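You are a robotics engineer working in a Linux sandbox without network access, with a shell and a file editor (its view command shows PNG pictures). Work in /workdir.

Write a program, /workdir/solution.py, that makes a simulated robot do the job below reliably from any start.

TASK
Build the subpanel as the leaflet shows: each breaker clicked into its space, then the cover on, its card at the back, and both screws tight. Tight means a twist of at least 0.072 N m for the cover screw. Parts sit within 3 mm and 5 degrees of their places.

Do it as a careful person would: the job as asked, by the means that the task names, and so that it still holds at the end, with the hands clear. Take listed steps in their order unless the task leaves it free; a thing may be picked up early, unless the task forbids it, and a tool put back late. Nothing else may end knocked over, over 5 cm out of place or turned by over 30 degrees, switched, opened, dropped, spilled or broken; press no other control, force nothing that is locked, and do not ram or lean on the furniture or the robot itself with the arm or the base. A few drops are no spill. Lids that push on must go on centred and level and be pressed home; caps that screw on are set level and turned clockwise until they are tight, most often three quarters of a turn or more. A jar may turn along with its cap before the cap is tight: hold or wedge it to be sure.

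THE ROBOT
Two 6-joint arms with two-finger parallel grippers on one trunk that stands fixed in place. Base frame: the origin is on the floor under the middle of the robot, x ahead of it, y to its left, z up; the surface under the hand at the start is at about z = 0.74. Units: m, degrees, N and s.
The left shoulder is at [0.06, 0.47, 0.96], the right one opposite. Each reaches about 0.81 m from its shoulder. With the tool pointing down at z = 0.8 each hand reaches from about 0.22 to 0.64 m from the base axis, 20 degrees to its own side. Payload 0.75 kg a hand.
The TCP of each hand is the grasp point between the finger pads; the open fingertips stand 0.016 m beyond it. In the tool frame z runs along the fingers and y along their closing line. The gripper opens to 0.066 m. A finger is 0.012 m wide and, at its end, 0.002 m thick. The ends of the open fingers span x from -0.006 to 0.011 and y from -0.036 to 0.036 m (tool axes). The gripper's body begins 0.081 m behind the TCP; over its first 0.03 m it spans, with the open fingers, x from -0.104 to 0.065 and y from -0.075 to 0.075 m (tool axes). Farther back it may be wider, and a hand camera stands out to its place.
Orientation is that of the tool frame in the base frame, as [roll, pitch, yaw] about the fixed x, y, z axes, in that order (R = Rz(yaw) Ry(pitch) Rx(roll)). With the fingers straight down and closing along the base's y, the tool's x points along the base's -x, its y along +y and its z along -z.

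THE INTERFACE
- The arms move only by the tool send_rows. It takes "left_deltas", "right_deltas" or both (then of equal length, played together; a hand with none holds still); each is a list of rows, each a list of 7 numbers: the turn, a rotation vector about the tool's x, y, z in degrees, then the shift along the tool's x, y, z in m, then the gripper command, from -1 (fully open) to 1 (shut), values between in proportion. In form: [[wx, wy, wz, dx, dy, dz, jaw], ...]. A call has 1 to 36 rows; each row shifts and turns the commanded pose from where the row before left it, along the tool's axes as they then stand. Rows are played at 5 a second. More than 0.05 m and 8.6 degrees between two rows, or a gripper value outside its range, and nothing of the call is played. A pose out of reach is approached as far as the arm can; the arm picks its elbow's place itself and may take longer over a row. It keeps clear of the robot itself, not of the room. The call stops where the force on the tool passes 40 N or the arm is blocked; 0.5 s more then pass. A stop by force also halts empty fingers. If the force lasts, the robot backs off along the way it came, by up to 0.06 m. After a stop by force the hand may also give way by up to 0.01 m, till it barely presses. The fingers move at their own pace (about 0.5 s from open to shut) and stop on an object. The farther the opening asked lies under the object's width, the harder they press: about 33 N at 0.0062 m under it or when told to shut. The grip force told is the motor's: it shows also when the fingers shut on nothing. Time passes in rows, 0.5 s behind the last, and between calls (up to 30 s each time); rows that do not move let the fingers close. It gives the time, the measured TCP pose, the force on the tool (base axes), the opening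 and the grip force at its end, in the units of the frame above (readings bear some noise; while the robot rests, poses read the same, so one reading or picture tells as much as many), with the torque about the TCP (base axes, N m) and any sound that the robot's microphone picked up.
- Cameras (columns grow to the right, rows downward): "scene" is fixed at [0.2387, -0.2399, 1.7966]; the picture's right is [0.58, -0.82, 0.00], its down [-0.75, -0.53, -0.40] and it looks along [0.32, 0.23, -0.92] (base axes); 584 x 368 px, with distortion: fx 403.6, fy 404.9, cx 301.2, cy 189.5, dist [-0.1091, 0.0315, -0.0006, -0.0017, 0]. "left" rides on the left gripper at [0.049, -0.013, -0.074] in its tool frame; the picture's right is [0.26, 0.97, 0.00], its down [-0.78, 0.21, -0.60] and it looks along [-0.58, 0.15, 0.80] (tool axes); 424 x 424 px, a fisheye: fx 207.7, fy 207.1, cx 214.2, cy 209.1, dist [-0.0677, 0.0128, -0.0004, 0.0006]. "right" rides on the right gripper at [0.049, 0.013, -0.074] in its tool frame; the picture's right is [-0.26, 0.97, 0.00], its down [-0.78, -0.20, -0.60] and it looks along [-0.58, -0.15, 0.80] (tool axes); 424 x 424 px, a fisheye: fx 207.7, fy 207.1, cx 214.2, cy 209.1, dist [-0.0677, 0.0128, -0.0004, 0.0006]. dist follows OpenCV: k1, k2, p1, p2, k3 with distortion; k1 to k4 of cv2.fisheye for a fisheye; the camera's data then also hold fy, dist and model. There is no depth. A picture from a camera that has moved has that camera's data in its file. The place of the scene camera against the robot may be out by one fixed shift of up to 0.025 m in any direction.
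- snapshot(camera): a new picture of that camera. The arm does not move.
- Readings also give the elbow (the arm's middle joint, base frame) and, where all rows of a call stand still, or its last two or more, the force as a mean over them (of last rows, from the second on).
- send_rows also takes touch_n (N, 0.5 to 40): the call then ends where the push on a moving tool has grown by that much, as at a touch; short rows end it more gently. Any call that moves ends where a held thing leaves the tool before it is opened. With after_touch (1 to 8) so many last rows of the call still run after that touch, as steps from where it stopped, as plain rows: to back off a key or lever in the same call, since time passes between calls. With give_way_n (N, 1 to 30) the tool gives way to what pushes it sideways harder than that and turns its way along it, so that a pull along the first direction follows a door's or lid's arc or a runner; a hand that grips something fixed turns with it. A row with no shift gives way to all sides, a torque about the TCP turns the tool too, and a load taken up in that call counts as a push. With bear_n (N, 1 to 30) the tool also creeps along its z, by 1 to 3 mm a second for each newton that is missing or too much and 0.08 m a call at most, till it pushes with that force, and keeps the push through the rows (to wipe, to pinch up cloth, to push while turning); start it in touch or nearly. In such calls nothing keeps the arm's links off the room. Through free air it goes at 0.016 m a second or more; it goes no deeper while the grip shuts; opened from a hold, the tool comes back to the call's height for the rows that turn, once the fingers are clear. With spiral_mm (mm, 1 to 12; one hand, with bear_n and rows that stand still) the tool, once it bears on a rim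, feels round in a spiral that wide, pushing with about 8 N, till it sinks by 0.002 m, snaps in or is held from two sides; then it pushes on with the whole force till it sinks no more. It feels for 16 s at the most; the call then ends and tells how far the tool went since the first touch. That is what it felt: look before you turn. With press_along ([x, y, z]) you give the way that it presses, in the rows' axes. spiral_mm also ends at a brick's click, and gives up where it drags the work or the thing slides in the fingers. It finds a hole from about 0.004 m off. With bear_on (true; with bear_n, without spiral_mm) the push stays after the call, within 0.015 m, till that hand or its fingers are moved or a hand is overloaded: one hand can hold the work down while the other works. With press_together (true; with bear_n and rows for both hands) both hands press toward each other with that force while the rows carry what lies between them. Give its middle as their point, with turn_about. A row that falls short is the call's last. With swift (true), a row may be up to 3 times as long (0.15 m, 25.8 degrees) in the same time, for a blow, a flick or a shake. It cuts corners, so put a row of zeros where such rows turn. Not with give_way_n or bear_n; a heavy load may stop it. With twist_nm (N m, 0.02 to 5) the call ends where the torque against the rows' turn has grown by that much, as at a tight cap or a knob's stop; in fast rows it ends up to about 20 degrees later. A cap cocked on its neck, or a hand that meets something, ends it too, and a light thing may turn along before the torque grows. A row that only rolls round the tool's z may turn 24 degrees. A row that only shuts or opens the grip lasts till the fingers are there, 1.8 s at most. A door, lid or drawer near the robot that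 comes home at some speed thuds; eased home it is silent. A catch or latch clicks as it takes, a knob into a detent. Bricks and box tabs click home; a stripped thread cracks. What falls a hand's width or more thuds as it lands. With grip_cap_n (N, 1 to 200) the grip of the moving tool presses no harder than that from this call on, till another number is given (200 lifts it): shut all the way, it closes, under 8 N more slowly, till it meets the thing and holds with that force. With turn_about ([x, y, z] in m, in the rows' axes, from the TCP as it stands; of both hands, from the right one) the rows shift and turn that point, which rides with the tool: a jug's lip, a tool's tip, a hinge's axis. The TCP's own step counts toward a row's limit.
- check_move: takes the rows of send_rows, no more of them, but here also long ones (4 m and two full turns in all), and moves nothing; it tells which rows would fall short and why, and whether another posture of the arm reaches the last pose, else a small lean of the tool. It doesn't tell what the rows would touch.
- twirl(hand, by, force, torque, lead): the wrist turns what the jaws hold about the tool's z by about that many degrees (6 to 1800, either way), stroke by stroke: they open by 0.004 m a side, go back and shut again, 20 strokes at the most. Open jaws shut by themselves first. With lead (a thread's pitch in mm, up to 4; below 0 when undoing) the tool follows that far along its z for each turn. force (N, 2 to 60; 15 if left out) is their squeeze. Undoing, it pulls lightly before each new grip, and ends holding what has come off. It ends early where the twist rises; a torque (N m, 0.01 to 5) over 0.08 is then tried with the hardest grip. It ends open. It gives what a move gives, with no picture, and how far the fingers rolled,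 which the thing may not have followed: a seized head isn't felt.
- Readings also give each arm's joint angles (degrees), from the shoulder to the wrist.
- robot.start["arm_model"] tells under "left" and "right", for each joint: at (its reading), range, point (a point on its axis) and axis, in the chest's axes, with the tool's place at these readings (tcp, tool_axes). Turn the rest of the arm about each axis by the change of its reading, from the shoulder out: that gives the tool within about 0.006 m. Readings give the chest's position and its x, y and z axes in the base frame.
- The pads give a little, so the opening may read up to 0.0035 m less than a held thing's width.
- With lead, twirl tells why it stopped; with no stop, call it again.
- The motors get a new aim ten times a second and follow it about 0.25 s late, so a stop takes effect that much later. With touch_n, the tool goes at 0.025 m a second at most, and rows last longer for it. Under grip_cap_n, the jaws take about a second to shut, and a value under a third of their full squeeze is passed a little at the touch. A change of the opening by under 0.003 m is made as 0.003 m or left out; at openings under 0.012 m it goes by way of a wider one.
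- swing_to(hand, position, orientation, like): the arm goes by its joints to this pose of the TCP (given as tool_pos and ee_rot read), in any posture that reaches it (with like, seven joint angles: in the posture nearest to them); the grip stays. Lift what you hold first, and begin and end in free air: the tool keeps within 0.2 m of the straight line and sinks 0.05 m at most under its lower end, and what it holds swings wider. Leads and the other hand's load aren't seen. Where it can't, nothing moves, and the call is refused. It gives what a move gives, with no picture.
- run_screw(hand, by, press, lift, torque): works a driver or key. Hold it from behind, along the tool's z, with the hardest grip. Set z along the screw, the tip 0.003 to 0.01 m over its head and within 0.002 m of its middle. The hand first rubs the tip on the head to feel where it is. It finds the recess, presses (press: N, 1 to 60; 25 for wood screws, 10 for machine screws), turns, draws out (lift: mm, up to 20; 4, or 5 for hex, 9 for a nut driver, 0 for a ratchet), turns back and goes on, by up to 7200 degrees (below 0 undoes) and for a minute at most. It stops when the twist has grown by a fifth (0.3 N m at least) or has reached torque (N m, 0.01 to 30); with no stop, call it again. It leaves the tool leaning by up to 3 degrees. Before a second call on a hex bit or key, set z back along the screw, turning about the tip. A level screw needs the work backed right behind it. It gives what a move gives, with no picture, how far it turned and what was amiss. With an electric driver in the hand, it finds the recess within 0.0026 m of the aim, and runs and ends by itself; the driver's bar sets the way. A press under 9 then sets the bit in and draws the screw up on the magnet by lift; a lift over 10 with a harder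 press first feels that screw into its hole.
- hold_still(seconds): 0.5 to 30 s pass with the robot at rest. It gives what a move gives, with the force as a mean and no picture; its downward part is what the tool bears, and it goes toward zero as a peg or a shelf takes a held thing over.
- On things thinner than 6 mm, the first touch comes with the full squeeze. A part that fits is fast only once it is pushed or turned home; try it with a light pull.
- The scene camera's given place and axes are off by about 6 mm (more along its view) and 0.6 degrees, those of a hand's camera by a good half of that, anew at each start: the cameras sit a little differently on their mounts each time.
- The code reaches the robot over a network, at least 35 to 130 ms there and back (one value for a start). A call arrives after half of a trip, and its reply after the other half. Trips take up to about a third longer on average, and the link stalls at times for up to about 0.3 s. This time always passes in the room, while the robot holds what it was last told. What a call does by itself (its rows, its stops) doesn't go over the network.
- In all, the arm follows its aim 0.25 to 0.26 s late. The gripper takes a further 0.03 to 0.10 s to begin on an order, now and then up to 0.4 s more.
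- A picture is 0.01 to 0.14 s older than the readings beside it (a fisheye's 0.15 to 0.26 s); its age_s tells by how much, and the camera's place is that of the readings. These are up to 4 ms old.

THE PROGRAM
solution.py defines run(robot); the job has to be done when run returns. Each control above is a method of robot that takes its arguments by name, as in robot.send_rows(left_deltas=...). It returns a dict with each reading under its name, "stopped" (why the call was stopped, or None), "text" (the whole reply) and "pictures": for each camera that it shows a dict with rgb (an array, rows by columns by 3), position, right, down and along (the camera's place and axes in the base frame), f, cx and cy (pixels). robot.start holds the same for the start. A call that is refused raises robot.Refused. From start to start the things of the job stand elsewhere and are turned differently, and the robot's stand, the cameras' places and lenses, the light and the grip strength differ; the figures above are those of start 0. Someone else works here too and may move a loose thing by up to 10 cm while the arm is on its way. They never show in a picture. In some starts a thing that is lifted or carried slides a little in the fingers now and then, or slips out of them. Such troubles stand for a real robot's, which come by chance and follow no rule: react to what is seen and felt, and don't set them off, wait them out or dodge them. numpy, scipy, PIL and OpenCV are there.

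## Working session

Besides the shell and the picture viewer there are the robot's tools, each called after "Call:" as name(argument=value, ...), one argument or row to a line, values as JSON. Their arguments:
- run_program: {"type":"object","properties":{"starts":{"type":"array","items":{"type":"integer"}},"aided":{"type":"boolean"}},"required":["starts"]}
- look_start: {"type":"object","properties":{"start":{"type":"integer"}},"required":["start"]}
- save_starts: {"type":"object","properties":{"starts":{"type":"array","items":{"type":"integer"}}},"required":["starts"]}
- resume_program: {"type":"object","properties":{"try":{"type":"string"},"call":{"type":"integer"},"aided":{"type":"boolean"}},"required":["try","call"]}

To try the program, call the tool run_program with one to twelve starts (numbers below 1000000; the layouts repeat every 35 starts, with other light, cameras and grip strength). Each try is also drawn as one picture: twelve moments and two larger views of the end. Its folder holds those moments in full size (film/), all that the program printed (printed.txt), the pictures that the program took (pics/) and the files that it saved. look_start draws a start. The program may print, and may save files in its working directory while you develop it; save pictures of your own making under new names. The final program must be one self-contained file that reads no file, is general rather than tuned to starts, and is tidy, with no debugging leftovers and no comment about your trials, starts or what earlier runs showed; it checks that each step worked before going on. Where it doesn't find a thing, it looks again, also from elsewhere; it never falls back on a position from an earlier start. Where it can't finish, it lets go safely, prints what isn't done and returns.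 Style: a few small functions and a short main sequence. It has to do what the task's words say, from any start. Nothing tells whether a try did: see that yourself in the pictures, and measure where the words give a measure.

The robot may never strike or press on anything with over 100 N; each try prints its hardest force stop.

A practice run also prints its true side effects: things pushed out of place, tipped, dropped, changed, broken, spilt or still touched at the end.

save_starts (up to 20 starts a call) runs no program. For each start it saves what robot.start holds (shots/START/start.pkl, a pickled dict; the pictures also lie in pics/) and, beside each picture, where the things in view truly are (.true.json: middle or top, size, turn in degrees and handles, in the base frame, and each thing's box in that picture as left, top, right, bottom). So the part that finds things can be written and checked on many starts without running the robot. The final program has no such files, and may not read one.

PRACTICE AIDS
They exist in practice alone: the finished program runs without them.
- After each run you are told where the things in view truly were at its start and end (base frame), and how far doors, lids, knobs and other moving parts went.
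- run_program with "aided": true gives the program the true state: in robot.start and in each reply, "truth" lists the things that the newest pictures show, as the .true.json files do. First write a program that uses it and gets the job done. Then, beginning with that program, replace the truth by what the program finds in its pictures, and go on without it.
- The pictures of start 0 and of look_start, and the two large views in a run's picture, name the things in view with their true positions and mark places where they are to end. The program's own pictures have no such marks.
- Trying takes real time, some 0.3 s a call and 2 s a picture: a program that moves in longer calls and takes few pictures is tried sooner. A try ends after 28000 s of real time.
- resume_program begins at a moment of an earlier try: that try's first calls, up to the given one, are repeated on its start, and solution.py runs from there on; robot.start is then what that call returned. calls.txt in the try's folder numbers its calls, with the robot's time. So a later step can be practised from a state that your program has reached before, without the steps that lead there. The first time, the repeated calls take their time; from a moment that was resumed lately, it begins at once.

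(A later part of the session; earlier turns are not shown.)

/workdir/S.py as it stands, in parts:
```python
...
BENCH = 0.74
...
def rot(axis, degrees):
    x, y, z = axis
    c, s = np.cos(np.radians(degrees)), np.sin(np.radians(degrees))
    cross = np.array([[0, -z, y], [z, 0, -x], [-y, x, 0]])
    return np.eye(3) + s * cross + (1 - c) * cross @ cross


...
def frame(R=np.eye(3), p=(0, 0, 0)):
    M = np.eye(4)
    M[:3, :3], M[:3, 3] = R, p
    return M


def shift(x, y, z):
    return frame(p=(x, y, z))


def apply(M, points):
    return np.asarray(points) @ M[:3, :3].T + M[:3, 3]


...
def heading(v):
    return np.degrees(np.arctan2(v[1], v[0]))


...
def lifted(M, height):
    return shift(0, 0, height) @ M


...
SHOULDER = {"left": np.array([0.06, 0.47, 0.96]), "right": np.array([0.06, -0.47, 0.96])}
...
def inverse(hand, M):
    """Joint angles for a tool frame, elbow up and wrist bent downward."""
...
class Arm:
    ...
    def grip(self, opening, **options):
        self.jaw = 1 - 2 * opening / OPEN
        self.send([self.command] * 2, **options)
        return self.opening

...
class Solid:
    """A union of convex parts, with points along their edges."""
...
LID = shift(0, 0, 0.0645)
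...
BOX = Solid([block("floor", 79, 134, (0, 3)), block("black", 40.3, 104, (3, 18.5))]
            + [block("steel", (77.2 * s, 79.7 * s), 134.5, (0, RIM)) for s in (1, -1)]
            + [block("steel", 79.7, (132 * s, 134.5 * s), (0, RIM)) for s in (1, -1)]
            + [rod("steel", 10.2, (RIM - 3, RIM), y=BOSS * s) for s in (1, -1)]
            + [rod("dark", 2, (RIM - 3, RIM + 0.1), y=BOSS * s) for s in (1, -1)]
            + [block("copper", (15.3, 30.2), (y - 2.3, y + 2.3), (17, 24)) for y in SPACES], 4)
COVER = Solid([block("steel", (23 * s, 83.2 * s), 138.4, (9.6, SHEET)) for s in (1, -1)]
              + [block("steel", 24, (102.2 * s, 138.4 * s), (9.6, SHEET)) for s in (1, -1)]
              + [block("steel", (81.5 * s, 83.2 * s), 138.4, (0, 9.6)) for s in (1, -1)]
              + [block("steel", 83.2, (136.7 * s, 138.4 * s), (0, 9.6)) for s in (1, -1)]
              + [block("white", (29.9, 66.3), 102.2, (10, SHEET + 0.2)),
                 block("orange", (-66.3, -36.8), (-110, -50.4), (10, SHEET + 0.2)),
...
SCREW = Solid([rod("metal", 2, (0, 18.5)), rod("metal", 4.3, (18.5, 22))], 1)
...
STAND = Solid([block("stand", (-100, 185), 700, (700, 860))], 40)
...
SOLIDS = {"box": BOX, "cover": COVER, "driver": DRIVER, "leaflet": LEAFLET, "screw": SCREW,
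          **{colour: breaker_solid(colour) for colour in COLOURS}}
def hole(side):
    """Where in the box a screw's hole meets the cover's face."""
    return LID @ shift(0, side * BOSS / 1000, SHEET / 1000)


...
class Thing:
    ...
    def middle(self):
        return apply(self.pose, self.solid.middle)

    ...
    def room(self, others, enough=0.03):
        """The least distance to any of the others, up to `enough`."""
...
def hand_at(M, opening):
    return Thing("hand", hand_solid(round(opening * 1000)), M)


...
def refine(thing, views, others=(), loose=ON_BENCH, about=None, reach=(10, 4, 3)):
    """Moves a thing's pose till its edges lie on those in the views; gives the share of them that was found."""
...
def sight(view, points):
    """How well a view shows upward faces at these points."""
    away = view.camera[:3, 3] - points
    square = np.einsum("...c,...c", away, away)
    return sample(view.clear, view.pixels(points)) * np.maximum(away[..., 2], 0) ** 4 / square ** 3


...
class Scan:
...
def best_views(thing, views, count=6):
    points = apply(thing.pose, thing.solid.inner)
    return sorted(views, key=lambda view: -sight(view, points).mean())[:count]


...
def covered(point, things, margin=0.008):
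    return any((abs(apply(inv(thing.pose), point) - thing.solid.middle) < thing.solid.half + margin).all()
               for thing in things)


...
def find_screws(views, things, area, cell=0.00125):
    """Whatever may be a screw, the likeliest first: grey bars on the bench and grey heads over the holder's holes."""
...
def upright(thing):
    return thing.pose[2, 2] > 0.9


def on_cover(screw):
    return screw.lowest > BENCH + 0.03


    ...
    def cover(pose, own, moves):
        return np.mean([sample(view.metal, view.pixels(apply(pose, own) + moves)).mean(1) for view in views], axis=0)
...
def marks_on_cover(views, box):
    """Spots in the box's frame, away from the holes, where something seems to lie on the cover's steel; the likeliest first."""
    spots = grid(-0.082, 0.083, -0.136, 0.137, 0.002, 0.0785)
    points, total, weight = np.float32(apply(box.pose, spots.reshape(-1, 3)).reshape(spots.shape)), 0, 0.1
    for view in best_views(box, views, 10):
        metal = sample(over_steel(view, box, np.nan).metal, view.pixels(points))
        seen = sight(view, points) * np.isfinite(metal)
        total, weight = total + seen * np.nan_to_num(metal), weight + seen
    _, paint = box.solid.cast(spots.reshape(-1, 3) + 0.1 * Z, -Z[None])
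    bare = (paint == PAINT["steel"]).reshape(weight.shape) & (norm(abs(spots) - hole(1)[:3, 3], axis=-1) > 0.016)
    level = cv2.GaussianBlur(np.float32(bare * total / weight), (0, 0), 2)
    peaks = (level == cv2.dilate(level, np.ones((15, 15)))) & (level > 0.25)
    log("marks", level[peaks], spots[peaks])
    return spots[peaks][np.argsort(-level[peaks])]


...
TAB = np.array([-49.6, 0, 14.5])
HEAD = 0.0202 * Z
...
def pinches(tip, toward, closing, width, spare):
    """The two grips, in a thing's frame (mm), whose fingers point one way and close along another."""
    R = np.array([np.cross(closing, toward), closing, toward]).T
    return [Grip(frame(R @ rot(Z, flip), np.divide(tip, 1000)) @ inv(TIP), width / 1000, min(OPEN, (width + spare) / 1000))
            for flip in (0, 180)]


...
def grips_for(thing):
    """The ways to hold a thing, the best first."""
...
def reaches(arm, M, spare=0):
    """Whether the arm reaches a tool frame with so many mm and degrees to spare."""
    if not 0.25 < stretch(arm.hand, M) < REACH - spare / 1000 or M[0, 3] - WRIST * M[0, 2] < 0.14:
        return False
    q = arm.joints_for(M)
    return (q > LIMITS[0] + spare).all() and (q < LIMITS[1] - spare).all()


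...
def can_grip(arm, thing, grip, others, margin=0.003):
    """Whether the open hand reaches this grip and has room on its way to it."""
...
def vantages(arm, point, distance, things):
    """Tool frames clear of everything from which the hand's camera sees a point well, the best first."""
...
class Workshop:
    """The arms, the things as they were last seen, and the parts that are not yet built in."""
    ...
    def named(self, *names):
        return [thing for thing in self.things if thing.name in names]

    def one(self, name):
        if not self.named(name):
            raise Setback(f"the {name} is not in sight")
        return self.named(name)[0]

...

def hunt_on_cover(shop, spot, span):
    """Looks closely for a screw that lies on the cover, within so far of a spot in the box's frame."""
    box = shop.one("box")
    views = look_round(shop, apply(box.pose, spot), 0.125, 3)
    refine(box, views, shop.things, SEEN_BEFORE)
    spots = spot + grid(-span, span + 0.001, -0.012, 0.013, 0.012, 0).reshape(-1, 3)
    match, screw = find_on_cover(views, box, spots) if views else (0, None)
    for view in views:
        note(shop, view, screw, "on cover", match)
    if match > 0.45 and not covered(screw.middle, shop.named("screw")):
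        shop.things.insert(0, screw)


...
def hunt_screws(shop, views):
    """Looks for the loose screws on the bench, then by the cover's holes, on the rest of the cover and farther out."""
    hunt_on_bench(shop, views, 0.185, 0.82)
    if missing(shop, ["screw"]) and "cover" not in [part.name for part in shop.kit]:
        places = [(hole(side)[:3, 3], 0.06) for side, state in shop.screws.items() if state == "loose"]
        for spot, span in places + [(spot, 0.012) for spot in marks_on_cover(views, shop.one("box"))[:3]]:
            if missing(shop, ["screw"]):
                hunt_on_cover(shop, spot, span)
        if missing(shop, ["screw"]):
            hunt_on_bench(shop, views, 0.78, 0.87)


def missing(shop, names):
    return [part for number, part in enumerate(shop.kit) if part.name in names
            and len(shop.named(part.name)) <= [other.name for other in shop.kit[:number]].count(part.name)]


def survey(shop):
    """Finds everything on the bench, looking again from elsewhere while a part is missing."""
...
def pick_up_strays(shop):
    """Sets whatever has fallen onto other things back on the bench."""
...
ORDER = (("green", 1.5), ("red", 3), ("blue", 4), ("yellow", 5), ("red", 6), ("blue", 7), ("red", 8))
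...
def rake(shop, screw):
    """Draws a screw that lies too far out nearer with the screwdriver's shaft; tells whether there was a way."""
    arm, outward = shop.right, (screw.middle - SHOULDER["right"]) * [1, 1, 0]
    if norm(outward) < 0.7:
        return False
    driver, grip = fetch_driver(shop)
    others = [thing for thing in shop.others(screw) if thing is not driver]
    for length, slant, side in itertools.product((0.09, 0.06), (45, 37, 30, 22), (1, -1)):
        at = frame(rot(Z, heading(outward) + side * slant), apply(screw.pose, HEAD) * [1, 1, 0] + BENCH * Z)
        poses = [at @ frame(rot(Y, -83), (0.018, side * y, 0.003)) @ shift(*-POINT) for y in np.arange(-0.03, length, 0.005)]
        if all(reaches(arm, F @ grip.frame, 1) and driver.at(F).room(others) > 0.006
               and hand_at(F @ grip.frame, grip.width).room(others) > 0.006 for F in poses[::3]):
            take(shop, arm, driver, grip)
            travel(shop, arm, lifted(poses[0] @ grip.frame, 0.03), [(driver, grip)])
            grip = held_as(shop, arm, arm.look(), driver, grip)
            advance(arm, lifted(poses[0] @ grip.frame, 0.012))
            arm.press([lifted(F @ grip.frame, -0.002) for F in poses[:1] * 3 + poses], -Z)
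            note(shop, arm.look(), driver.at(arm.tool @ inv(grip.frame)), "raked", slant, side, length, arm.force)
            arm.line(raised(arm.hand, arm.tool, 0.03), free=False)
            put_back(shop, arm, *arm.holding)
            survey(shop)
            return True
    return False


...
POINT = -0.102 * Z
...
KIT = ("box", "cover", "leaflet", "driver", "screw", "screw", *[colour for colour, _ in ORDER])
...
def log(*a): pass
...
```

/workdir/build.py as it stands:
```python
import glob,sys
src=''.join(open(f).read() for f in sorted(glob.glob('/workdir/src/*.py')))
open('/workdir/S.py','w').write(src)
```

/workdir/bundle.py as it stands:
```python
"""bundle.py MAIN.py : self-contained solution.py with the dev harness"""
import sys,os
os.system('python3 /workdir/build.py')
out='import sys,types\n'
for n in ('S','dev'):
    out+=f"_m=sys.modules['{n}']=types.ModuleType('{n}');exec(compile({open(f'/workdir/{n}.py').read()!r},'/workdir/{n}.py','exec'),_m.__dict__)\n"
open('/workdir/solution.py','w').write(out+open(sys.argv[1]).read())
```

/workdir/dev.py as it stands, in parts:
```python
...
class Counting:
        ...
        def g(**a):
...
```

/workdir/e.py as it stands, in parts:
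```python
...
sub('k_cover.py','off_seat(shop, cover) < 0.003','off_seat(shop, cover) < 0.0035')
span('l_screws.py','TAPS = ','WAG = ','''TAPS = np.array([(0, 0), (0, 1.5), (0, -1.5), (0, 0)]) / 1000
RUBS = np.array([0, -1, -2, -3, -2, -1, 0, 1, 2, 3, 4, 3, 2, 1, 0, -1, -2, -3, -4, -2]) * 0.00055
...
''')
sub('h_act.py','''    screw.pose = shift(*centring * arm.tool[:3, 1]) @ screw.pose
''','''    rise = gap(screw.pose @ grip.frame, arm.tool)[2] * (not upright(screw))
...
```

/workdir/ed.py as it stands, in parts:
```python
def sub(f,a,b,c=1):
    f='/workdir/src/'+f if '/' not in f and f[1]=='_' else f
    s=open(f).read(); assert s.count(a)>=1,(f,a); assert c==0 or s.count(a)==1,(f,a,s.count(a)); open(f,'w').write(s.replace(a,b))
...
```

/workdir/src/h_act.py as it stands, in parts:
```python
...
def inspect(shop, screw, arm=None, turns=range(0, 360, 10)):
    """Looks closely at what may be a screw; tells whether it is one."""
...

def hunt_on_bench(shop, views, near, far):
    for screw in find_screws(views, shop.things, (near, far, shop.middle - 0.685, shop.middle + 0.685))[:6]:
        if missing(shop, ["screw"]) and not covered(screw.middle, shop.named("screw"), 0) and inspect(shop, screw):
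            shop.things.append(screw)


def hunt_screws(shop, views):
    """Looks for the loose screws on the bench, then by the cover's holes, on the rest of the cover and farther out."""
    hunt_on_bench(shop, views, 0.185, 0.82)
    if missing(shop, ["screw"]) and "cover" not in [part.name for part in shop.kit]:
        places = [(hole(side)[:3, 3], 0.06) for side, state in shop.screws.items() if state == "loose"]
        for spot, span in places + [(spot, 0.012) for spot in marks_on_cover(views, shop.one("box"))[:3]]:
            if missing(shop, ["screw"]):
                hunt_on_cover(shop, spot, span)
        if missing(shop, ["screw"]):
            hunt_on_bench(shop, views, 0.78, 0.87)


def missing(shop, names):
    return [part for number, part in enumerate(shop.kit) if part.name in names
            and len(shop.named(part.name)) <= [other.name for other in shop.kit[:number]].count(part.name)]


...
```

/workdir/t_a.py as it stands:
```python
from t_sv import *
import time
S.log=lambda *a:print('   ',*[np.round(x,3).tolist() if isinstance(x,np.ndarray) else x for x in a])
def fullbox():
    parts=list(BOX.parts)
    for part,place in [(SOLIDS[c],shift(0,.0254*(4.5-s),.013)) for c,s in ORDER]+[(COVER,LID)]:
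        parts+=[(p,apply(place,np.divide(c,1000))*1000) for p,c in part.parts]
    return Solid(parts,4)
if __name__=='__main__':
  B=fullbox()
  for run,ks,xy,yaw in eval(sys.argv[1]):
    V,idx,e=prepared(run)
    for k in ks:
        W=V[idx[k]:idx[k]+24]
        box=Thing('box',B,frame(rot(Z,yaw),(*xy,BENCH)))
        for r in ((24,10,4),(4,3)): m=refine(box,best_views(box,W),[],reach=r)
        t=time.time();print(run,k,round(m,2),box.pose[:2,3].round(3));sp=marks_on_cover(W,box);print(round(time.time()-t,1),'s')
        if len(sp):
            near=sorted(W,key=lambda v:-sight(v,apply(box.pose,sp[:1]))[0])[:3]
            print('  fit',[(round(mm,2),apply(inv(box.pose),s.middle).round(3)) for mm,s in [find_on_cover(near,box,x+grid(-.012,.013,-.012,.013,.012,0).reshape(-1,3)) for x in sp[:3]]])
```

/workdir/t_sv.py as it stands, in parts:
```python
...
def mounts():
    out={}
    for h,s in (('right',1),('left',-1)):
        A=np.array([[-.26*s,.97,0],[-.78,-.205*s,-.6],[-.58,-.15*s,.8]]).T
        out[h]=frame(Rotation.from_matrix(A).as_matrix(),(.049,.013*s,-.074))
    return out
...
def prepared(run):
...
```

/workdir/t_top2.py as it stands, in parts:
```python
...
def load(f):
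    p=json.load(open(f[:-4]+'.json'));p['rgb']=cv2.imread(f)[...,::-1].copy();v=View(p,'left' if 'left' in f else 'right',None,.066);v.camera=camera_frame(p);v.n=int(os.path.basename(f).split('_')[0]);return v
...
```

```bash
cd /workdir; export OMP_NUM_THREADS=1; python3 - <<'E'
from ed import *
sub('f_find.py','''    level = cv2.GaussianBlur(np.float32(bare * total / weight), (0, 0), 2)
    peaks = (level == cv2.dilate(level, np.ones((15, 15)))) & (level > 0.25)''','''    by_tab = (abs(spots - TAB / 1000)[..., :2] < [0.02, 0.038]).all(-1)
    level = cv2.GaussianBlur(np.float32((bare & ~by_tab) * total / weight), (0, 0), 2)
    peaks = (level == cv2.dilate(level, np.ones((15, 15)))) & (level > 0.3)''')
sub('h_act.py','def hunt_on_cover(shop, spot, span):','def hunt_on_cover(shop, spot, span, least):')
sub('h_act.py','if match > 0.45 and not covered','if match > least and not covered')
sub('h_act.py','''        places = [(hole(side)[:3, 3], 0.06) for side, state in shop.screws.items() if state == "loose"]
        for spot, span in places + [(spot, 0.012) for spot in marks_on_cover(views, shop.one("box"))[:3]]:
            if missing(shop, ["screw"]):
                hunt_on_cover(shop, spot, span)
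''','''        places = [(hole(side)[:3, 3], 0.06, 0.45) for side, state in shop.screws.items() if state == "loose"]
        for place in places + [(spot, 0.012, 0.55) for spot in marks_on_cover(views, shop.one("box"))[:3]]:
            if missing(shop, ["screw"]):
                hunt_on_cover(shop, *place)
''')
E
python3 build.py; cat > m_t.py <<'E'
import S,dev,os
from dev import *
def fullbox():
    parts=list(BOX.parts)
    for part,place in [(SOLIDS[c],shift(0,.0254*(4.5-s),.013)) for c,s in ORDER]+[(COVER,LID)]:
        parts+=[(p,apply(place,np.divide(c,1000))*1000) for p,c in part.parts]
    return Solid(parts,4)
@guarded
def run(robot):
    a=robot.snapshot(camera='left');b=robot.snapshot(camera='right')
    robot.start={**b,'pictures':{**a['pictures'],**b['pictures']}}
    if b['t']<600:
        shop=Workshop(robot,KIT);survey(shop)
        if missing(shop,['screw']): log('not in first pass')
        far=max(shop.named('screw'),key=lambda s:s.middle[0])
        log('rake',far.middle,rake(shop,far))
    else:
        shop=Workshop(robot,('box','leaflet','driver','screw','screw'));shop.kit[0].solid=fullbox();shop.middle=-.05
        survey(shop);pick_up_strays(shop);log([s.middle for s in shop.named('screw')])
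E
cat > t_b.py <<'E'
from t_sv import *
import types
V,idx,e=prepared('056_start193')
W=V[idx[2]:idx[2]+24]
for area in ((.185,.82),(.78,.87)):
    print(area,[s.middle.round(3) for s in find_screws(W,[],(*area,-.74,-.31))[:6]])
arm=types.SimpleNamespace(hand='right',joints_for=lambda M:inverse('right',M),blocked=[])
for r in (.73,.76,.78):
  for tilt in (45,35,25):
    toward=rot(Y,-tilt)@-X;grips=pinches(63*Z+9*toward,toward,Y,32,14);p=SHOULDER['right']*[1,1,0]+[r,0,BENCH]
    print(r,tilt,[[(slant,side) for slant in (45,37,30,22) for side in (1,-1) if all(reaches(arm,frame(rot(Z,side*slant),p)@frame(rot(Y,-83),(.018,side*y,.003))@shift(*-POINT)@g.frame,1) for y in np.arange(-.03,.09,.015))] for g in grips])
E
timeout 100 python3 t_b.py; sed -n 858,874p runs/056_start176/calls.txt; python3 bundle.py m_t.py
```

```text
(0.185, 0.82) [array([ 0.818, -0.434,  0.744]), array([ 0.283, -0.484,  0.744]), array([ 0.281, -0.569,  0.744]), array([ 0.301, -0.601,  0.744])]
(0.78, 0.87) [array([ 0.844, -0.603,  0.744]), array([ 0.82 , -0.439,  0.744])]
0.73 45 [[(37, 1), (37, -1), (30, 1), (30, -1), (22, 1), (22, -1)], [(37, 1), (37, -1), (30, 1), (30, -1), (22, 1), (22, -1)]]
0.73 35 [[(37, 1), (37, -1), (30, 1), (30, -1), (22, 1), (22, -1)], [(37, 1), (37, -1), (30, 1), (30, -1), (22, 1), (22, -1)]]
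0.73 25 [[(30, 1), (30, -1), (22, 1), (22, -1)], [(30, 1), (30, -1), (22, 1), (22, -1)]]
0.76 45 [[(30, 1), (30, -1), (22, 1), (22, -1)], [(30, 1), (30, -1), (22, 1), (22, -1)]]
0.76 35 [[(30, 1), (30, -1), (22, 1), (22, -1)], [(30, 1), (30, -1), (22, 1), (22, -1)]]
0.76 25 [[(22, 1), (22, -1)], [(22, 1), (22, -1)]]
0.78 45 [[(30, 1), (30, -1), (22, 1), (22, -1)], [(30, 1), (30, -1), (22, 1), (22, -1)]]
0.78 35 [[(22, 1), (22, -1)], [(22, 1), (22, -1)]]
0.78 25 [[], []]
858 1655.5 s send_rows
859 1656.6 s send_rows
860 1656.7 s snapshot
861 1660.7 s send_rows
862 1661.8 s send_rows
863 1661.8 s snapshot
864 1666.0 s send_rows
865 1667.2 s send_rows
866 1667.2 s snapshot
867 1672.6 s send_rows
868 1673.7 s send_rows
869 1673.8 s snapshot
870 1677.7 s send_rows
871 1678.9 s send_rows
872 1678.9 s snapshot
873 1681.7 s send_rows
874 1682.9 s send_rows
```

```bash
cd /workdir; export OMP_NUM_THREADS=1; python3 - <<'E'
from ed import *
span('h_act.py','def hunt_on_bench','def missing','''def hunt_screws(shop, views):
    """Looks for the loose screws on the bench, then by the cover's holes and on the rest of the cover."""
    for screw in find_screws(views, shop.things, (0.185, 0.83, shop.middle - 0.685, shop.middle + 0.685))[:6]:
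        if missing(shop, ["screw"]) and inspect(shop, screw):
            shop.things.append(screw)
    if missing(shop, ["screw"]) and "cover" not in [part.name for part in shop.kit]:
        places = [(hole(side)[:3, 3], 0.06, 0.45) for side, state in shop.screws.items() if state == "loose"]
        for place in places + [(spot, 0.012, 0.55) for spot in marks_on_cover(views, shop.one("box"))[:3]]:
            if missing(shop, ["screw"]):
                hunt_on_cover(shop, *place)


''')
E
python3 bundle.py m_t.py
```

```text
(no output)
```

Call:
resume_program(
  try="056_start193",
  call=127,
)

```text
start 193: the program ran to its end; ended at 277 s after 2 calls; force stops 0; side effects: none; picture: runs/058_start193/film.png
truly, at the start (base frame, m): panel cover middle [0.627, 0.263, 0.756], turned -85.0 degrees; double breaker middle [0.671, -0.255, 0.765], turned -29.0 degrees; single breaker middle [0.343, 0.077, 0.752], turned -37.0 degrees; single breaker middle [0.533, -0.252, 0.752], turned -17.0 degrees; single breaker middle [0.403, 0.198, 0.782], turned -113.0 degrees; single breaker middle [0.43, -0.266, 0.752], turned 84.0 degrees; single breaker middle [0.381, 0.306, 0.752], turned -23.0 degrees; single breaker middle [0.465, -0.429, 0.752], turned -18.0 degrees; panel screwdriver middle [0.455, -0.038, 0.755], turned -90.0 degrees
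truly, at the end (base frame, m): panel cover middle [0.627, 0.263, 0.756], turned -85.0 degrees; double breaker middle [0.671, -0.255, 0.765], turned -29.0 degrees; single breaker middle [0.343, 0.077, 0.752], turned -37.0 degrees; single breaker middle [0.533, -0.252, 0.752], turned -17.0 degrees; single breaker middle [0.403, 0.198, 0.782], turned -113.0 degrees; single breaker middle [0.43, -0.266, 0.752], turned 84.0 degrees; single breaker middle [0.381, 0.306, 0.752], turned -23.0 degrees; single breaker middle [0.465, -0.429, 0.752], turned -18.0 degrees; cover screw middle [0.605, -0.517, 0.743], turned -38.0 degrees; cover screw holder middle [0.6, -0.38, 0.749], turned -90.0 degrees; subpanel box middle [0.57, -0.05, 0.777], turned -90.0 degrees; cable staple box middle [0.87, -0.57, 0.755], turned -98.0 degrees; panel screwdriver middle [0.455, -0.038, 0.755], turned -90.0 degrees; leaflet middle [0.861, -0.086, 0.873], turned -91.0 degrees
EXC KeyError('t')
calls 2 t 0 cpu 0
```

```bash
cd /workdir; d=$(ls -dt runs/* | head -1); echo $d; cut -c1-230 $d/log.txt
```

```text
runs/058_start193
[2 0s] Traceback (most recent call last):
  File "/workdir/dev.py", line 62, in run
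    try: f(begin(robot))
         ~^^^^^^^^^^^^^^
  File "solution.py", line 15, in run
    if b['t']<600:
       ~^^^^^
KeyError: 't'
```

```bash
cd /workdir; sed -i "s/    a=robot.snapshot(camera='left');b=robot.snapshot(camera='right')/    b=robot.hold_still(seconds=1);a=robot.snapshot(camera='left');c=robot.snapshot(camera='right')/; s/\*\*b\['pictures'\]/**c['pictures']/" m_t.py; sed -n 8,16p m_t.py; python3 bundle.py m_t.py
```

```text
@guarded
def run(robot):
    b=robot.hold_still(seconds=1);a=robot.snapshot(camera='left');c=robot.snapshot(camera='right')
    robot.start={**b,'pictures':{**a['pictures'],**c['pictures']}}
    if b['t']<600:
        shop=Workshop(robot,KIT);survey(shop)
        if missing(shop,['screw']): log('not in first pass')
        far=max(shop.named('screw'),key=lambda s:s.middle[0])
        log('rake',far.middle,rake(shop,far))
```

Call:
resume_program(
  try="056_start193",
  call=127,
)

```text
start 193: the program ran to its end; ended at 534 s after 123 calls; force stops 0; side effects: none; picture: runs/059_start193/film.png
truly, at the start (base frame, m): panel cover middle [0.627, 0.263, 0.756], turned -85.0 degrees; double breaker middle [0.671, -0.255, 0.765], turned -29.0 degrees; single breaker middle [0.343, 0.077, 0.752], turned -37.0 degrees; single breaker middle [0.533, -0.252, 0.752], turned -17.0 degrees; single breaker middle [0.403, 0.198, 0.782], turned -113.0 degrees; single breaker middle [0.43, -0.266, 0.752], turned 84.0 degrees; single breaker middle [0.381, 0.306, 0.752], turned -23.0 degrees; single breaker middle [0.465, -0.429, 0.752], turned -18.0 degrees; panel screwdriver middle [0.455, -0.038, 0.755], turned -90.0 degrees
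truly, at the end (base frame, m): panel cover middle [0.627, 0.263, 0.756], turned -85.0 degrees; double breaker middle [0.671, -0.255, 0.765], turned -29.0 degrees; single breaker middle [0.343, 0.077, 0.752], turned -37.0 degrees; single breaker middle [0.533, -0.252, 0.752], turned -17.0 degrees; single breaker middle [0.403, 0.198, 0.782], turned -113.0 degrees; single breaker middle [0.43, -0.266, 0.752], turned 84.0 degrees; single breaker middle [0.381, 0.306, 0.752], turned -23.0 degrees; single breaker middle [0.465, -0.429, 0.752], turned -18.0 degrees; panel screwdriver middle [0.419, -0.529, 0.755], turned 120.0 degrees; cover screw holder middle [0.6, -0.38, 0.749], turned -90.0 degrees; cable staple box middle [0.87, -0.57, 0.755], turned -98.0 degrees
calls 123 t 534 cpu 20
```

```bash
cd /workdir; d=$(ls -dt runs/* | head -1); echo $d; cut -c1-230 $d/log.txt
```

```text
runs/059_start193
[97 477s] inspect screw 0.7754 [ -6.7  12.   -0.    0.    0.  -43.8] v0
[97 477s] inspect screw 0.7754 [ -6.7  12.   -0.    0.    0.  -43.8] v1
[97 477s] inspect screw 0.7754 [ -6.7  12.   -0.    0.    0.  -43.8] v2
[106 498s] inspect screw 0.8192 [ -15.6   16.6   -0.    -0.    -0.  -172.6] v3
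[106 498s] inspect screw 0.8192 [ -15.6   16.6   -0.    -0.    -0.  -172.6] v4
[106 498s] inspect screw 0.8192 [ -15.6   16.6   -0.    -0.    -0.  -172.6] v5
[106 498s] surveyed ('box', array([ 0.572, -0.054,  0.778])) ('cover', array([0.631, 0.26 , 0.755])) ('leaflet', array([ 0.864, -0.092,  0.874])) ('green', array([ 0.672, -0.26 ,  0.765])) ('blue', array([ 0.535, -0.255,  0.752]))
[109 507s] confirm driver 0.4908 [-0.5  3.5 -2.  -0.4  0.  -1.2] v6
[115 516s] taken driver 0.0325 [-0.5  0.6  1.9  0.1 -0.  -0.1]
[118 526s] held driver 0.6017 [-0.2 -2.2 -5.4 -4.3 -3.9  2.3] v7
[123 534s] confirm driver 0.3152 [ 2.   2.7 -3.3  0.4  0.2 -1.4] v8
[123 534s] rake [ 0.819  -0.4356  0.7435] False
```

```bash
cd /workdir; export OMP_NUM_THREADS=1; cat > t_b.py <<'E'
from S import *
import types,pickle
W,m,e,seen,things,kit=pickle.load(open('runs/059_start193/survey0.pkl','rb'))
print([(t.name,t.middle.round(3)) for t in things][3:])
arm=types.SimpleNamespace(hand='right',joints_for=lambda M:inverse('right',M)-e['right'][:6],blocked=[])
print(e['right'][:6])
screw=max([t for t in things if t.name=='screw'],key=lambda s:s.middle[0]);driver=[t for t in things if t.name=='driver'][0]
outward=(screw.middle-SHOULDER['right'])*[1,1,0]
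for tilt in (45,35):
  toward=rot(Y,-tilt)@-X;grip=pinches(63*Z+9*toward,toward,Y,32,14)[0]
  for slant,side in itertools.product((37,30,22),(1,-1)):
    at = frame(rot(Z, heading(outward) + side * slant), apply(screw.pose, HEAD) * [1, 1, 0] + BENCH * Z)
    poses = [at @ frame(rot(Y, -83), (0.018, side * y, 0.003)) @ shift(*-POINT) for y in np.arange(-0.03, .09, 0.005)][::3]
    others=[t for t in things if t not in (screw,driver)]
    print(tilt,slant,side,''.join('R' if reaches(arm,F@grip.frame,1) else '-' for F in poses),[[t.name[:3] for t in others if min(driver.at(F).room([t]),hand_at(F@grip.frame,grip.width).room([t]))<.006] for F in poses])
E
timeout 60 python3 t_b.py
```

```text
[('green', array([ 0.672, -0.26 ,  0.765])), ('blue', array([ 0.535, -0.255,  0.752])), ('red', array([0.347, 0.075, 0.752])), ('red', array([ 0.432, -0.268,  0.752])), ('blue', array([0.386, 0.304, 0.752])), ('red', array([ 0.467, -0.433,  0.752])), ('yellow', array([0.408, 0.196, 0.781])), ('driver', array([ 0.456, -0.04 ,  0.755])), ('stand', array([0.042, 0.   , 0.78 ])), ('holder', array([ 0.6  , -0.384,  0.75 ])), ('screw', array([ 0.819, -0.436,  0.744])), ('screw', array([ 0.818, -0.436,  0.744]))]
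[ 0.48523732  0.0687537   0.09153228 -2.3576612  -0.56980362  1.04711266]
45 37 1 --RRRRRR [[], [], ['scr'], ['scr'], ['scr'], [], [], []]
45 37 -1 -RRRRRRR [['gre'], ['gre'], ['gre', 'scr'], ['gre'], [], [], [], []]
45 30 1 RRRRRRRR [[], [], ['scr'], ['scr'], [], [], [], []]
45 30 -1 RRRRRRRR [['gre'], ['gre'], ['scr'], [], [], [], [], []]
45 22 1 RRRRRRRR [[], [], ['scr'], ['scr'], [], [], [], []]
45 22 -1 RRRRRRRR [[], ['scr'], ['scr'], [], [], [], [], []]
35 37 1 ---RRRRR [[], [], ['scr'], ['scr'], ['scr'], [], [], []]
35 37 -1 --RRRRRR [['gre'], ['gre'], ['gre', 'scr'], [], [], [], [], []]
35 30 1 -RRRRRRR [[], [], ['scr'], ['scr'], [], [], [], []]
35 30 -1 RRRRRRRR [['gre'], ['gre'], ['scr'], [], [], [], [], []]
35 22 1 RRRRRRRR [[], [], ['scr'], ['scr'], [], [], [], []]
35 22 -1 RRRRRRRR [[], ['scr'], ['scr'], [], [], [], [], []]
```

```bash
cd /workdir; export OMP_NUM_THREADS=1; python3 - <<'E'
from ed import *
sub('h_act.py','''        if missing(shop, ["screw"]) and inspect(shop, screw):
''','''        if missing(shop, ["screw"]) and inspect(shop, screw) and not covered(screw.middle, shop.named("screw"), 0.002):
''')
E
python3 bundle.py m_t.py; cat > t_b.py <<'E'
from t_a import *
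import types
V,idx,e=prepared('056_start176');W=V[idx[2]:idx[2]+24];B=fullbox()
box=Thing('box',B,frame(rot(Z,5),(.328,-.169,BENCH)));refine(box,best_views(box,W),[])
shop=Workshop.__new__(Workshop);shop.things=[box,Thing('stand',STAND,np.eye(4))];shop.kit=[box,Thing('screw',SCREW,np.eye(4))];shop.middle=-.05;shop.screws={-1:'started',1:'loose'}
arms=[types.SimpleNamespace(hand=h,joints_for=lambda M,h=h:inverse(h,M),blocked=[],mount=mounts()[h]) for h in ('right','left')];shop.arms=shop.right,shop.left=arms
S.look_round=lambda shop,p,*a,**k:sorted(W,key=lambda v:-sight(v,p[None])[0])[:3]
S.find_screws=lambda *a:[]
S.hunt_screws(shop,W);s=shop.named('screw')[0];print(s.middle,on_cover(s),upright(s))
print([sum(can_grip(a,s,g,shop.others(s)) for g in grips_for(s)[:20]) for a in arms],len(list(itertools.islice(vantages(arms[0],s.middle,.125,shop.things),40))))
E
timeout 60 python3 t_b.py
```

```text
    marks [0.5580000281333923, 0.32199999690055847] [[0.074, -0.068, 0.078], [0.082, 0.136, 0.078]]
[ 0.40849798 -0.22670246  0.82003033] True False
[20, 0] 40
```

Call:
resume_program(
  try="056_start193",
  call=127,
)

```text
start 193: the program ran to its end; ended at 573 s after 137 calls; force stops 0; side effects: sub driver is still touched; picture: runs/060_start193/film.png
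truly, at the start (base frame, m): panel cover middle [0.627, 0.263, 0.756], turned -85.0 degrees; double breaker middle [0.671, -0.255, 0.765], turned -29.0 degrees; single breaker middle [0.343, 0.077, 0.752], turned -37.0 degrees; single breaker middle [0.533, -0.252, 0.752], turned -17.0 degrees; single breaker middle [0.403, 0.198, 0.782], turned -113.0 degrees; single breaker middle [0.43, -0.266, 0.752], turned 84.0 degrees; single breaker middle [0.381, 0.306, 0.752], turned -23.0 degrees; single breaker middle [0.465, -0.429, 0.752], turned -18.0 degrees; panel screwdriver middle [0.455, -0.038, 0.755], turned -90.0 degrees
truly, at the end (base frame, m): panel cover middle [0.627, 0.263, 0.756], turned -85.0 degrees; double breaker middle [0.671, -0.255, 0.765], turned -29.0 degrees; single breaker middle [0.343, 0.077, 0.752], turned -37.0 degrees; single breaker middle [0.533, -0.252, 0.752], turned -17.0 degrees; single breaker middle [0.403, 0.198, 0.782], turned -113.0 degrees; single breaker middle [0.43, -0.266, 0.752], turned 84.0 degrees; single breaker middle [0.381, 0.306, 0.752], turned -23.0 degrees; single breaker middle [0.465, -0.429, 0.752], turned -18.0 degrees; cover screw middle [0.817, -0.428, 0.743], turned -163.0 degrees; panel screwdriver middle [0.71, -0.411, 0.763], turned 31.0 degrees; cover screw holder middle [0.6, -0.38, 0.749], turned -90.0 degrees; cable staple box middle [0.87, -0.57, 0.755], turned -98.0 degrees; subpanel box middle [0.57, -0.05, 0.777], turned -90.0 degrees; leaflet middle [0.861, -0.086, 0.873], turned -91.0 degrees
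EXC TypeError('note() takes from 4 to 7 positional arguments but 8 were given')
calls 137 t 573 cpu 24
```

```bash
cd /workdir; d=$(ls -dt runs/* | head -1); echo $d; cut -c1-150 $d/log.txt | uniq -w 30; tail -2 $d/log.txt | cut -c400-
```

```text
runs/060_start193
[97 480s] inspect screw 0.6499 [ -7.5  12.4  -0.   -0.    0.  -42.5] v0
[107 507s] inspect screw 0.8805 [ 19.    9.6  -0.   -0.   -0.  175. ] v3
[107 507s] surveyed ('box', array([ 0.572, -0.054,  0.777])) ('cover', array([0.63 , 0.26 , 0.755])) ('leaflet', array([ 0.864, -0.092,  0.874])) ('gr
[110 517s] confirm driver 0.4997 [-0.6  3.4 -1.9 -0.4  0.  -1.2] v6
[114 524s] taken driver 0.0327 [ 0.8  0.3 -0.8  0.6 -0.3 -0.1]
[117 534s] held driver 0.6098 [-0.6 -1.5 -3.7 -1.1 -2.4  1.4] v7
[125 545s] confirm driver 0.2782 [ 3.9  0.7 -2.9  0.4  0.2 -3.5] v8
[128 551s] confirm driver 0.348 [-4.8  4.1  0.  -0.2 -0.1  2.9] v9
[132 558s] taken driver 0.0325 [ 1.4  0.5  0.8  0.5  0.1 -0.3]
[134 564s] held driver 0.62 [-3.7 -1.1 -6.  -3.2  4.   0.9] v10
[137 573s] Traceback (most recent call last):
  File "/workdir/dev.py", line 62, in run
    try: f(begin(robot))
         ~^^^^^^^^^^^^^^
  File "solution.py", line 19, in run
    log('rake',far.middle,rake(shop,far))
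                          ~~~~^^^^^^^^^^
  File "/workdir/S.py", line 2155, in rake
    note(shop, arm.look(), driver.at(arm.tool @ inv(grip.frame)), "raked", slant, side, length, arm.force)
    ~~~~^^^^^^^^^^^^^^^^^^^^^^^^^^^^^^^^^^^^^^^^^^^^^^^^^^^^^^^^^^^^^^^^^^^^^^^^^^^^^^^^^^^^^^^^^^^^^^^^^^
TypeError: note() takes from 4 to 7 positional arguments but 8 were given
```

```bash
cd /workdir; export OMP_NUM_THREADS=1; python3 - <<'E'
from ed import *
sub('l_screws.py','rot(Y, -83), (0.018,','rot(Y, -79), (0.016,')
sub('l_screws.py','lifted(F @ grip.frame, -0.002) for F in poses[:1] * 3 + poses], -Z)','lifted(F @ grip.frame, -0.01) for F in poses[:1] * 3 + poses], -Z)')
sub('l_screws.py','"raked", slant, side, length, arm.force)','"raked", [slant, side, length, *arm.force])')
sub('l_screws.py','(45, 37, 30, 22), (1, -1)','(40, 34, 28, 22), (1, -1)')
sub('l_screws.py','itertools.product((0.09, 0.06), (40','itertools.product((0.11, 0.07), (40')
E
python3 bundle.py m_t.py; cat > t_b.py <<'E'
from S import *
import types
arm=types.SimpleNamespace(hand='right',joints_for=lambda M:inverse('right',M),blocked=[])
for r in (.73,.76,.78):
  for tilt in (45,35):
    toward=rot(Y,-tilt)@-X;g=pinches(63*Z+9*toward,toward,Y,32,14)[0];p=SHOULDER['right']*[1,1,0]+[r,0,BENCH]
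    print(r,tilt,[slant for slant in (40,34,28,22) if all(reaches(arm,frame(rot(Z,slant),p)@frame(rot(Y,-79),(.016,y,.003))@shift(*-POINT)@g.frame,1) for y in np.arange(-.03,.11,.015))])
E
timeout 60 python3 t_b.py
```

```text
0.73 45 [40, 34, 28, 22]
0.73 35 [34, 28, 22]
0.76 45 [34, 28, 22]
0.76 35 [28, 22]
0.78 45 [28, 22]
0.78 35 [22]
```

Call:
resume_program(
  try="056_start193",
  call=127,
)

```text
start 193: the program ran to its end; ended at 787 s after 239 calls; force stops 0; side effects: none; picture: runs/061_start193/film.png
truly, at the start (base frame, m): panel cover middle [0.627, 0.263, 0.756], turned -85.0 degrees; double breaker middle [0.671, -0.255, 0.765], turned -29.0 degrees; single breaker middle [0.343, 0.077, 0.752], turned -37.0 degrees; single breaker middle [0.533, -0.252, 0.752], turned -17.0 degrees; single breaker middle [0.403, 0.198, 0.782], turned -113.0 degrees; single breaker middle [0.43, -0.266, 0.752], turned 84.0 degrees; single breaker middle [0.381, 0.306, 0.752], turned -23.0 degrees; single breaker middle [0.465, -0.429, 0.752], turned -18.0 degrees; panel screwdriver middle [0.455, -0.038, 0.755], turned -90.0 degrees
truly, at the end (base frame, m): panel cover middle [0.627, 0.263, 0.756], turned -85.0 degrees; double breaker middle [0.671, -0.255, 0.765], turned -29.0 degrees; single breaker middle [0.343, 0.077, 0.752], turned -37.0 degrees; single breaker middle [0.533, -0.252, 0.752], turned -17.0 degrees; single breaker middle [0.403, 0.198, 0.782], turned -113.0 degrees; single breaker middle [0.43, -0.266, 0.752], turned 84.0 degrees; single breaker middle [0.381, 0.306, 0.752], turned -23.0 degrees; single breaker middle [0.465, -0.429, 0.752], turned -18.0 degrees; cover screw middle [0.753, -0.338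, 0.743], turned -172.0 degrees; cover screw middle [0.605, -0.517, 0.743], turned -38.0 degrees; cover screw holder middle [0.6, -0.38, 0.749], turned -90.0 degrees; cable staple box middle [0.87, -0.57, 0.755], turned -98.0 degrees; leaflet middle [0.861, -0.086, 0.873], turned -91.0 degrees; panel screwdriver middle [0.425, -0.526, 0.755], turned 118.0 degrees; subpanel box middle [0.57, -0.05, 0.777], turned -90.0 degrees
calls 239 t 787 cpu 36
```

```bash
cd /workdir; d=$(ls -dt runs/* | head -1); echo $d; cut -c1-150 $d/log.txt | uniq -w 30; grep surveyed $d/log.txt | grep -o "'screw', [^)]*)"
```

```text
runs/061_start193
[97 478s] inspect screw 0.7316 [ -6.7  12.3  -0.   -0.   -0.  -44.1] v0
[107 505s] inspect screw 0.9097 [ 17.7   9.5  -0.   -0.   -0.  175. ] v3
[107 505s] surveyed ('box', array([ 0.572, -0.054,  0.778])) ('cover', array([0.63 , 0.26 , 0.755])) ('leaflet', array([ 0.864, -0.092,  0.874])) ('gr
[110 515s] confirm driver 0.4918 [-1.   3.2 -1.6 -0.4  0.1 -0.8] v6
[115 522s] taken driver 0.0327 [ 0.8  0.  -1.3  0.1 -1.3 -0.1]
[118 532s] held driver 0.5792 [-1.4 -2.6 -9.  -4.2 -3.8  2.1] v7
[123 540s] confirm driver 0.3668 [ 6.7  2.2 -3.6  0.4  0.3 -2.5] v8
[126 546s] confirm driver 0.3886 [-3.7  4.5  0.3 -0.2 -0.1  2.1] v9
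[129 552s] taken driver 0.0325 [-0.6 -1.6  0.1 -0.1  0.1 -0.2]
[131 558s] held driver 0.5893 [-4.7 -1.7 -4.8 -3.6  4.2  2.1] v10
[134 568s] raked driver [34.    1.    0.11  7.48 -1.35 -5.12]  v11
[137 577s] held driver 0.6664 [ 0.9 -3.  -3.8 -1.5 -1.8  0.6] v12
[142 584s] confirm driver 0.3946 [ 1.1  3.7  0.2 -0.2 -0.1 -0.4] v13
[229 764s] inspect screw 0.9168 [ 19.2   9.5  -0.    0.    0.  174.5] v14
[239 787s] inspect screw 0.8353 [ -12.8   19.6   -0.    -0.    -0.  -178. ] v17
[239 787s] surveyed ('box', array([ 0.572, -0.054,  0.778])) ('cover', array([0.631, 0.26 , 0.755])) ('leaflet', array([ 0.864, -0.094,  0.873])) ('bl
[239 787s] rake [ 0.819  -0.4354  0.7435] True
'screw', array([ 0.819, -0.435,  0.744])
'screw', array([ 0.605, -0.522,  0.744])
'screw', array([ 0.605, -0.522,  0.744])
'screw', array([ 0.752, -0.343,  0.744])
```

```bash
cd /workdir; export OMP_NUM_THREADS=1; python3 tidy.py && python3 -c "import solution; print(solution.run)" && cp solution.py solution_062.py && cp -r src src_062; grep -n "note(\|log(\|checkpoint\|keep(" solution.py; diff solution_056.py solution.py
```

```text
unused ['_', '__init__']
undefined set() lines 2512 longest [127, 127, 128, 128, 128]
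<function run at 0x7fc379a61940>
419:    grey = np.log(rgb.sum(-1, dtype=np.float32) + 20)
677:    return np.log(np.asarray(rgb, np.float32) + 20) @ TONE
1047:        fits = np.log(0.1 + likeness(sample(view.tones, pixels)[..., None, :], np.arange(HIDDEN)))
976c976
< def over_steel(view, box):
---
> def over_steel(view, box, elsewhere=0.3):
987c987
<     plain.metal = np.float32(np.where(steel, np.clip((cv2.GaussianBlur(abs(fine), (0, 0), 1) - 0.04) / 0.12, 0, 1), 0.3))
---
>     plain.metal = np.float32(np.where(steel, np.clip((cv2.GaussianBlur(abs(fine), (0, 0), 1) - 0.04) / 0.12, 0, 1), elsewhere))
1010,1011c1010,1027
< def find_on_cover(views, box, side):
<     """The screw lying near one of the cover's holes that fits the views best, and how well it does."""
---
> def marks_on_cover(views, box):
>     """Spots in the box's frame, away from the holes, where something seems to lie on the cover's steel; the likeliest first."""
>     spots = grid(-0.082, 0.083, -0.136, 0.137, 0.002, 0.0785)
>     points, total, weight = np.float32(apply(box.pose, spots.reshape(-1, 3)).reshape(spots.shape)), 0, 0.1
>     for view in best_views(box, views, 10):
>         metal = sample(over_steel(view, box, np.nan).metal, view.pixels(points))
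>         seen = sight(view, points) * np.isfinite(metal)
>         total, weight = total + seen * np.nan_to_num(metal), weight + seen
>     _, paint = box.solid.cast(spots.reshape(-1, 3) + 0.1 * Z, -Z[None])
>     bare = (paint == PAINT["steel"]).reshape(weight.shape) & (norm(abs(spots) - hole(1)[:3, 3], axis=-1) > 0.016)
>     by_tab = (abs(spots - TAB / 1000)[..., :2] < [0.02, 0.038]).all(-1)
>     level = cv2.GaussianBlur(np.float32((bare & ~by_tab) * total / weight), (0, 0), 2)
>     peaks = (level == cv2.dilate(level, np.ones((15, 15)))) & (level > 0.3)
>     return spots[peaks][np.argsort(-level[peaks])]
> 
> 
> def find_on_cover(views, box, spots):
>     """The screw lying near one of these spots of the cover that fits the views best, and how well it does."""
1013,1014c1029
<     screws = [lying.at(box.pose @ hole(side) @ shift(*spot) @ lying.pose)
<               for spot in grid(-0.06, 0.062, -0.012, 0.013, 0.012, -BENCH - 0.0005).reshape(-1, 3)]
---
>     screws = [lying.at(box.pose @ shift(x, y, hole(1)[2, 3] - BENCH - 0.0005) @ lying.pose) for x, y, _ in spots]
1329c1344
< TRIES = 14
---
> TRIES, REPEATS = 14, 7
1441c1456,1457
< def hunt_on_cover(shop, side):
---
> def hunt_on_cover(shop, spot, span, least):
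>     """Looks closely for a screw that lies on the cover, within so far of a spot in the box's frame."""
1443c1459
<     views = look_round(shop, (box.pose @ hole(side))[:3, 3], 0.125, 3)
---
>     views = look_round(shop, apply(box.pose, spot), 0.125, 3)
1445,1446c1461,1463
<     match, screw = find_on_cover(views, box, side) if views else (0, None)
<     if match > 0.45:
---
>     spots = spot + grid(-span, span + 0.001, -0.012, 0.013, 0.012, 0).reshape(-1, 3)
>     match, screw = find_on_cover(views, box, spots) if views else (0, None)
>     if match > least and not covered(screw.middle, shop.named("screw")):
1449a1467,1478
> def hunt_screws(shop, views):
>     """Looks for the loose screws on the bench, then by the cover's holes and on the rest of the cover."""
>     for screw in find_screws(views, shop.things, (0.185, 0.83, shop.middle - 0.685, shop.middle + 0.685))[:6]:
>         if missing(shop, ["screw"]) and inspect(shop, screw) and not covered(screw.middle, shop.named("screw"), 0.002):
>             shop.things.append(screw)
>     if missing(shop, ["screw"]) and "cover" not in [part.name for part in shop.kit]:
>         places = [(hole(side)[:3, 3], 0.06, 0.45) for side, state in shop.screws.items() if state == "loose"]
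>         for place in places + [(spot, 0.012, 0.55) for spot in marks_on_cover(views, shop.one("box"))[:3]]:
>             if missing(shop, ["screw"]):
>                 hunt_on_cover(shop, *place)
> 
> 
1473,1478c1502
<     for screw in find_screws(views, shop.things, (0.185, 0.82, shop.middle - 0.685, shop.middle + 0.685))[:6]:
<         if missing(shop, ["screw"]) and inspect(shop, screw):
<             shop.things.append(screw)
<     for side, state in shop.screws.items():
<         if state == "loose" and missing(shop, ["screw"]) and not shop.named("cover"):
<             hunt_on_cover(shop, side)
---
>     hunt_screws(shop, views)
1610c1634,1635
<     for _ in range(TRIES):
---
>     setbacks = []
>     while len(setbacks) < TRIES and (len(setbacks) < REPEATS or len(set(setbacks[-REPEATS:])) > 1):
1618a1644
>             setbacks.append(str(setback))
2074a2101,2124
> def rake(shop, screw):
>     """Draws a screw that lies too far out nearer with the screwdriver's shaft; tells whether there was a way."""
>     arm, outward = shop.right, (screw.middle - SHOULDER["right"]) * [1, 1, 0]
>     if norm(outward) < 0.7:
>         return False
>     driver, grip = fetch_driver(shop)
>     others = [thing for thing in shop.others(screw) if thing is not driver]
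>     for length, slant, side in itertools.product((0.11, 0.07), (40, 34, 28, 22), (1, -1)):
>         at = frame(rot(Z, heading(outward) + side * slant), apply(screw.pose, HEAD) * [1, 1, 0] + BENCH * Z)
>         poses = [at @ frame(rot(Y, -79), (0.016, side * y, 0.003)) @ shift(*-POINT) for y in np.arange(-0.03, length, 0.005)]
>         if all(reaches(arm, F @ grip.frame, 1) and driver.at(F).room(others) > 0.006
>                and hand_at(F @ grip.frame, grip.width).room(others) > 0.006 for F in poses[::3]):
>             take(shop, arm, driver, grip)
>             travel(shop, arm, lifted(poses[0] @ grip.frame, 0.03), [(driver, grip)])
>             grip = held_as(shop, arm, arm.look(), driver, grip)
>             advance(arm, lifted(poses[0] @ grip.frame, 0.012))
>             arm.press([lifted(F @ grip.frame, -0.01) for F in poses[:1] * 3 + poses], -Z)
>             arm.line(raised(arm.hand, arm.tool, 0.03), free=False)
>             put_back(shop, arm, *arm.holding)
>             survey(shop)
>             return True
>     return False
> 
> 
2084c2134,2135
<                 or any(make_room(shop, screw) for screw in screws) or any(shove(shop, screw) for screw in screws)):
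---
>                 or any(make_room(shop, screw) for screw in screws)
>                 or any(rake(shop, screw) or shove(shop, screw) for screw in screws)):
```

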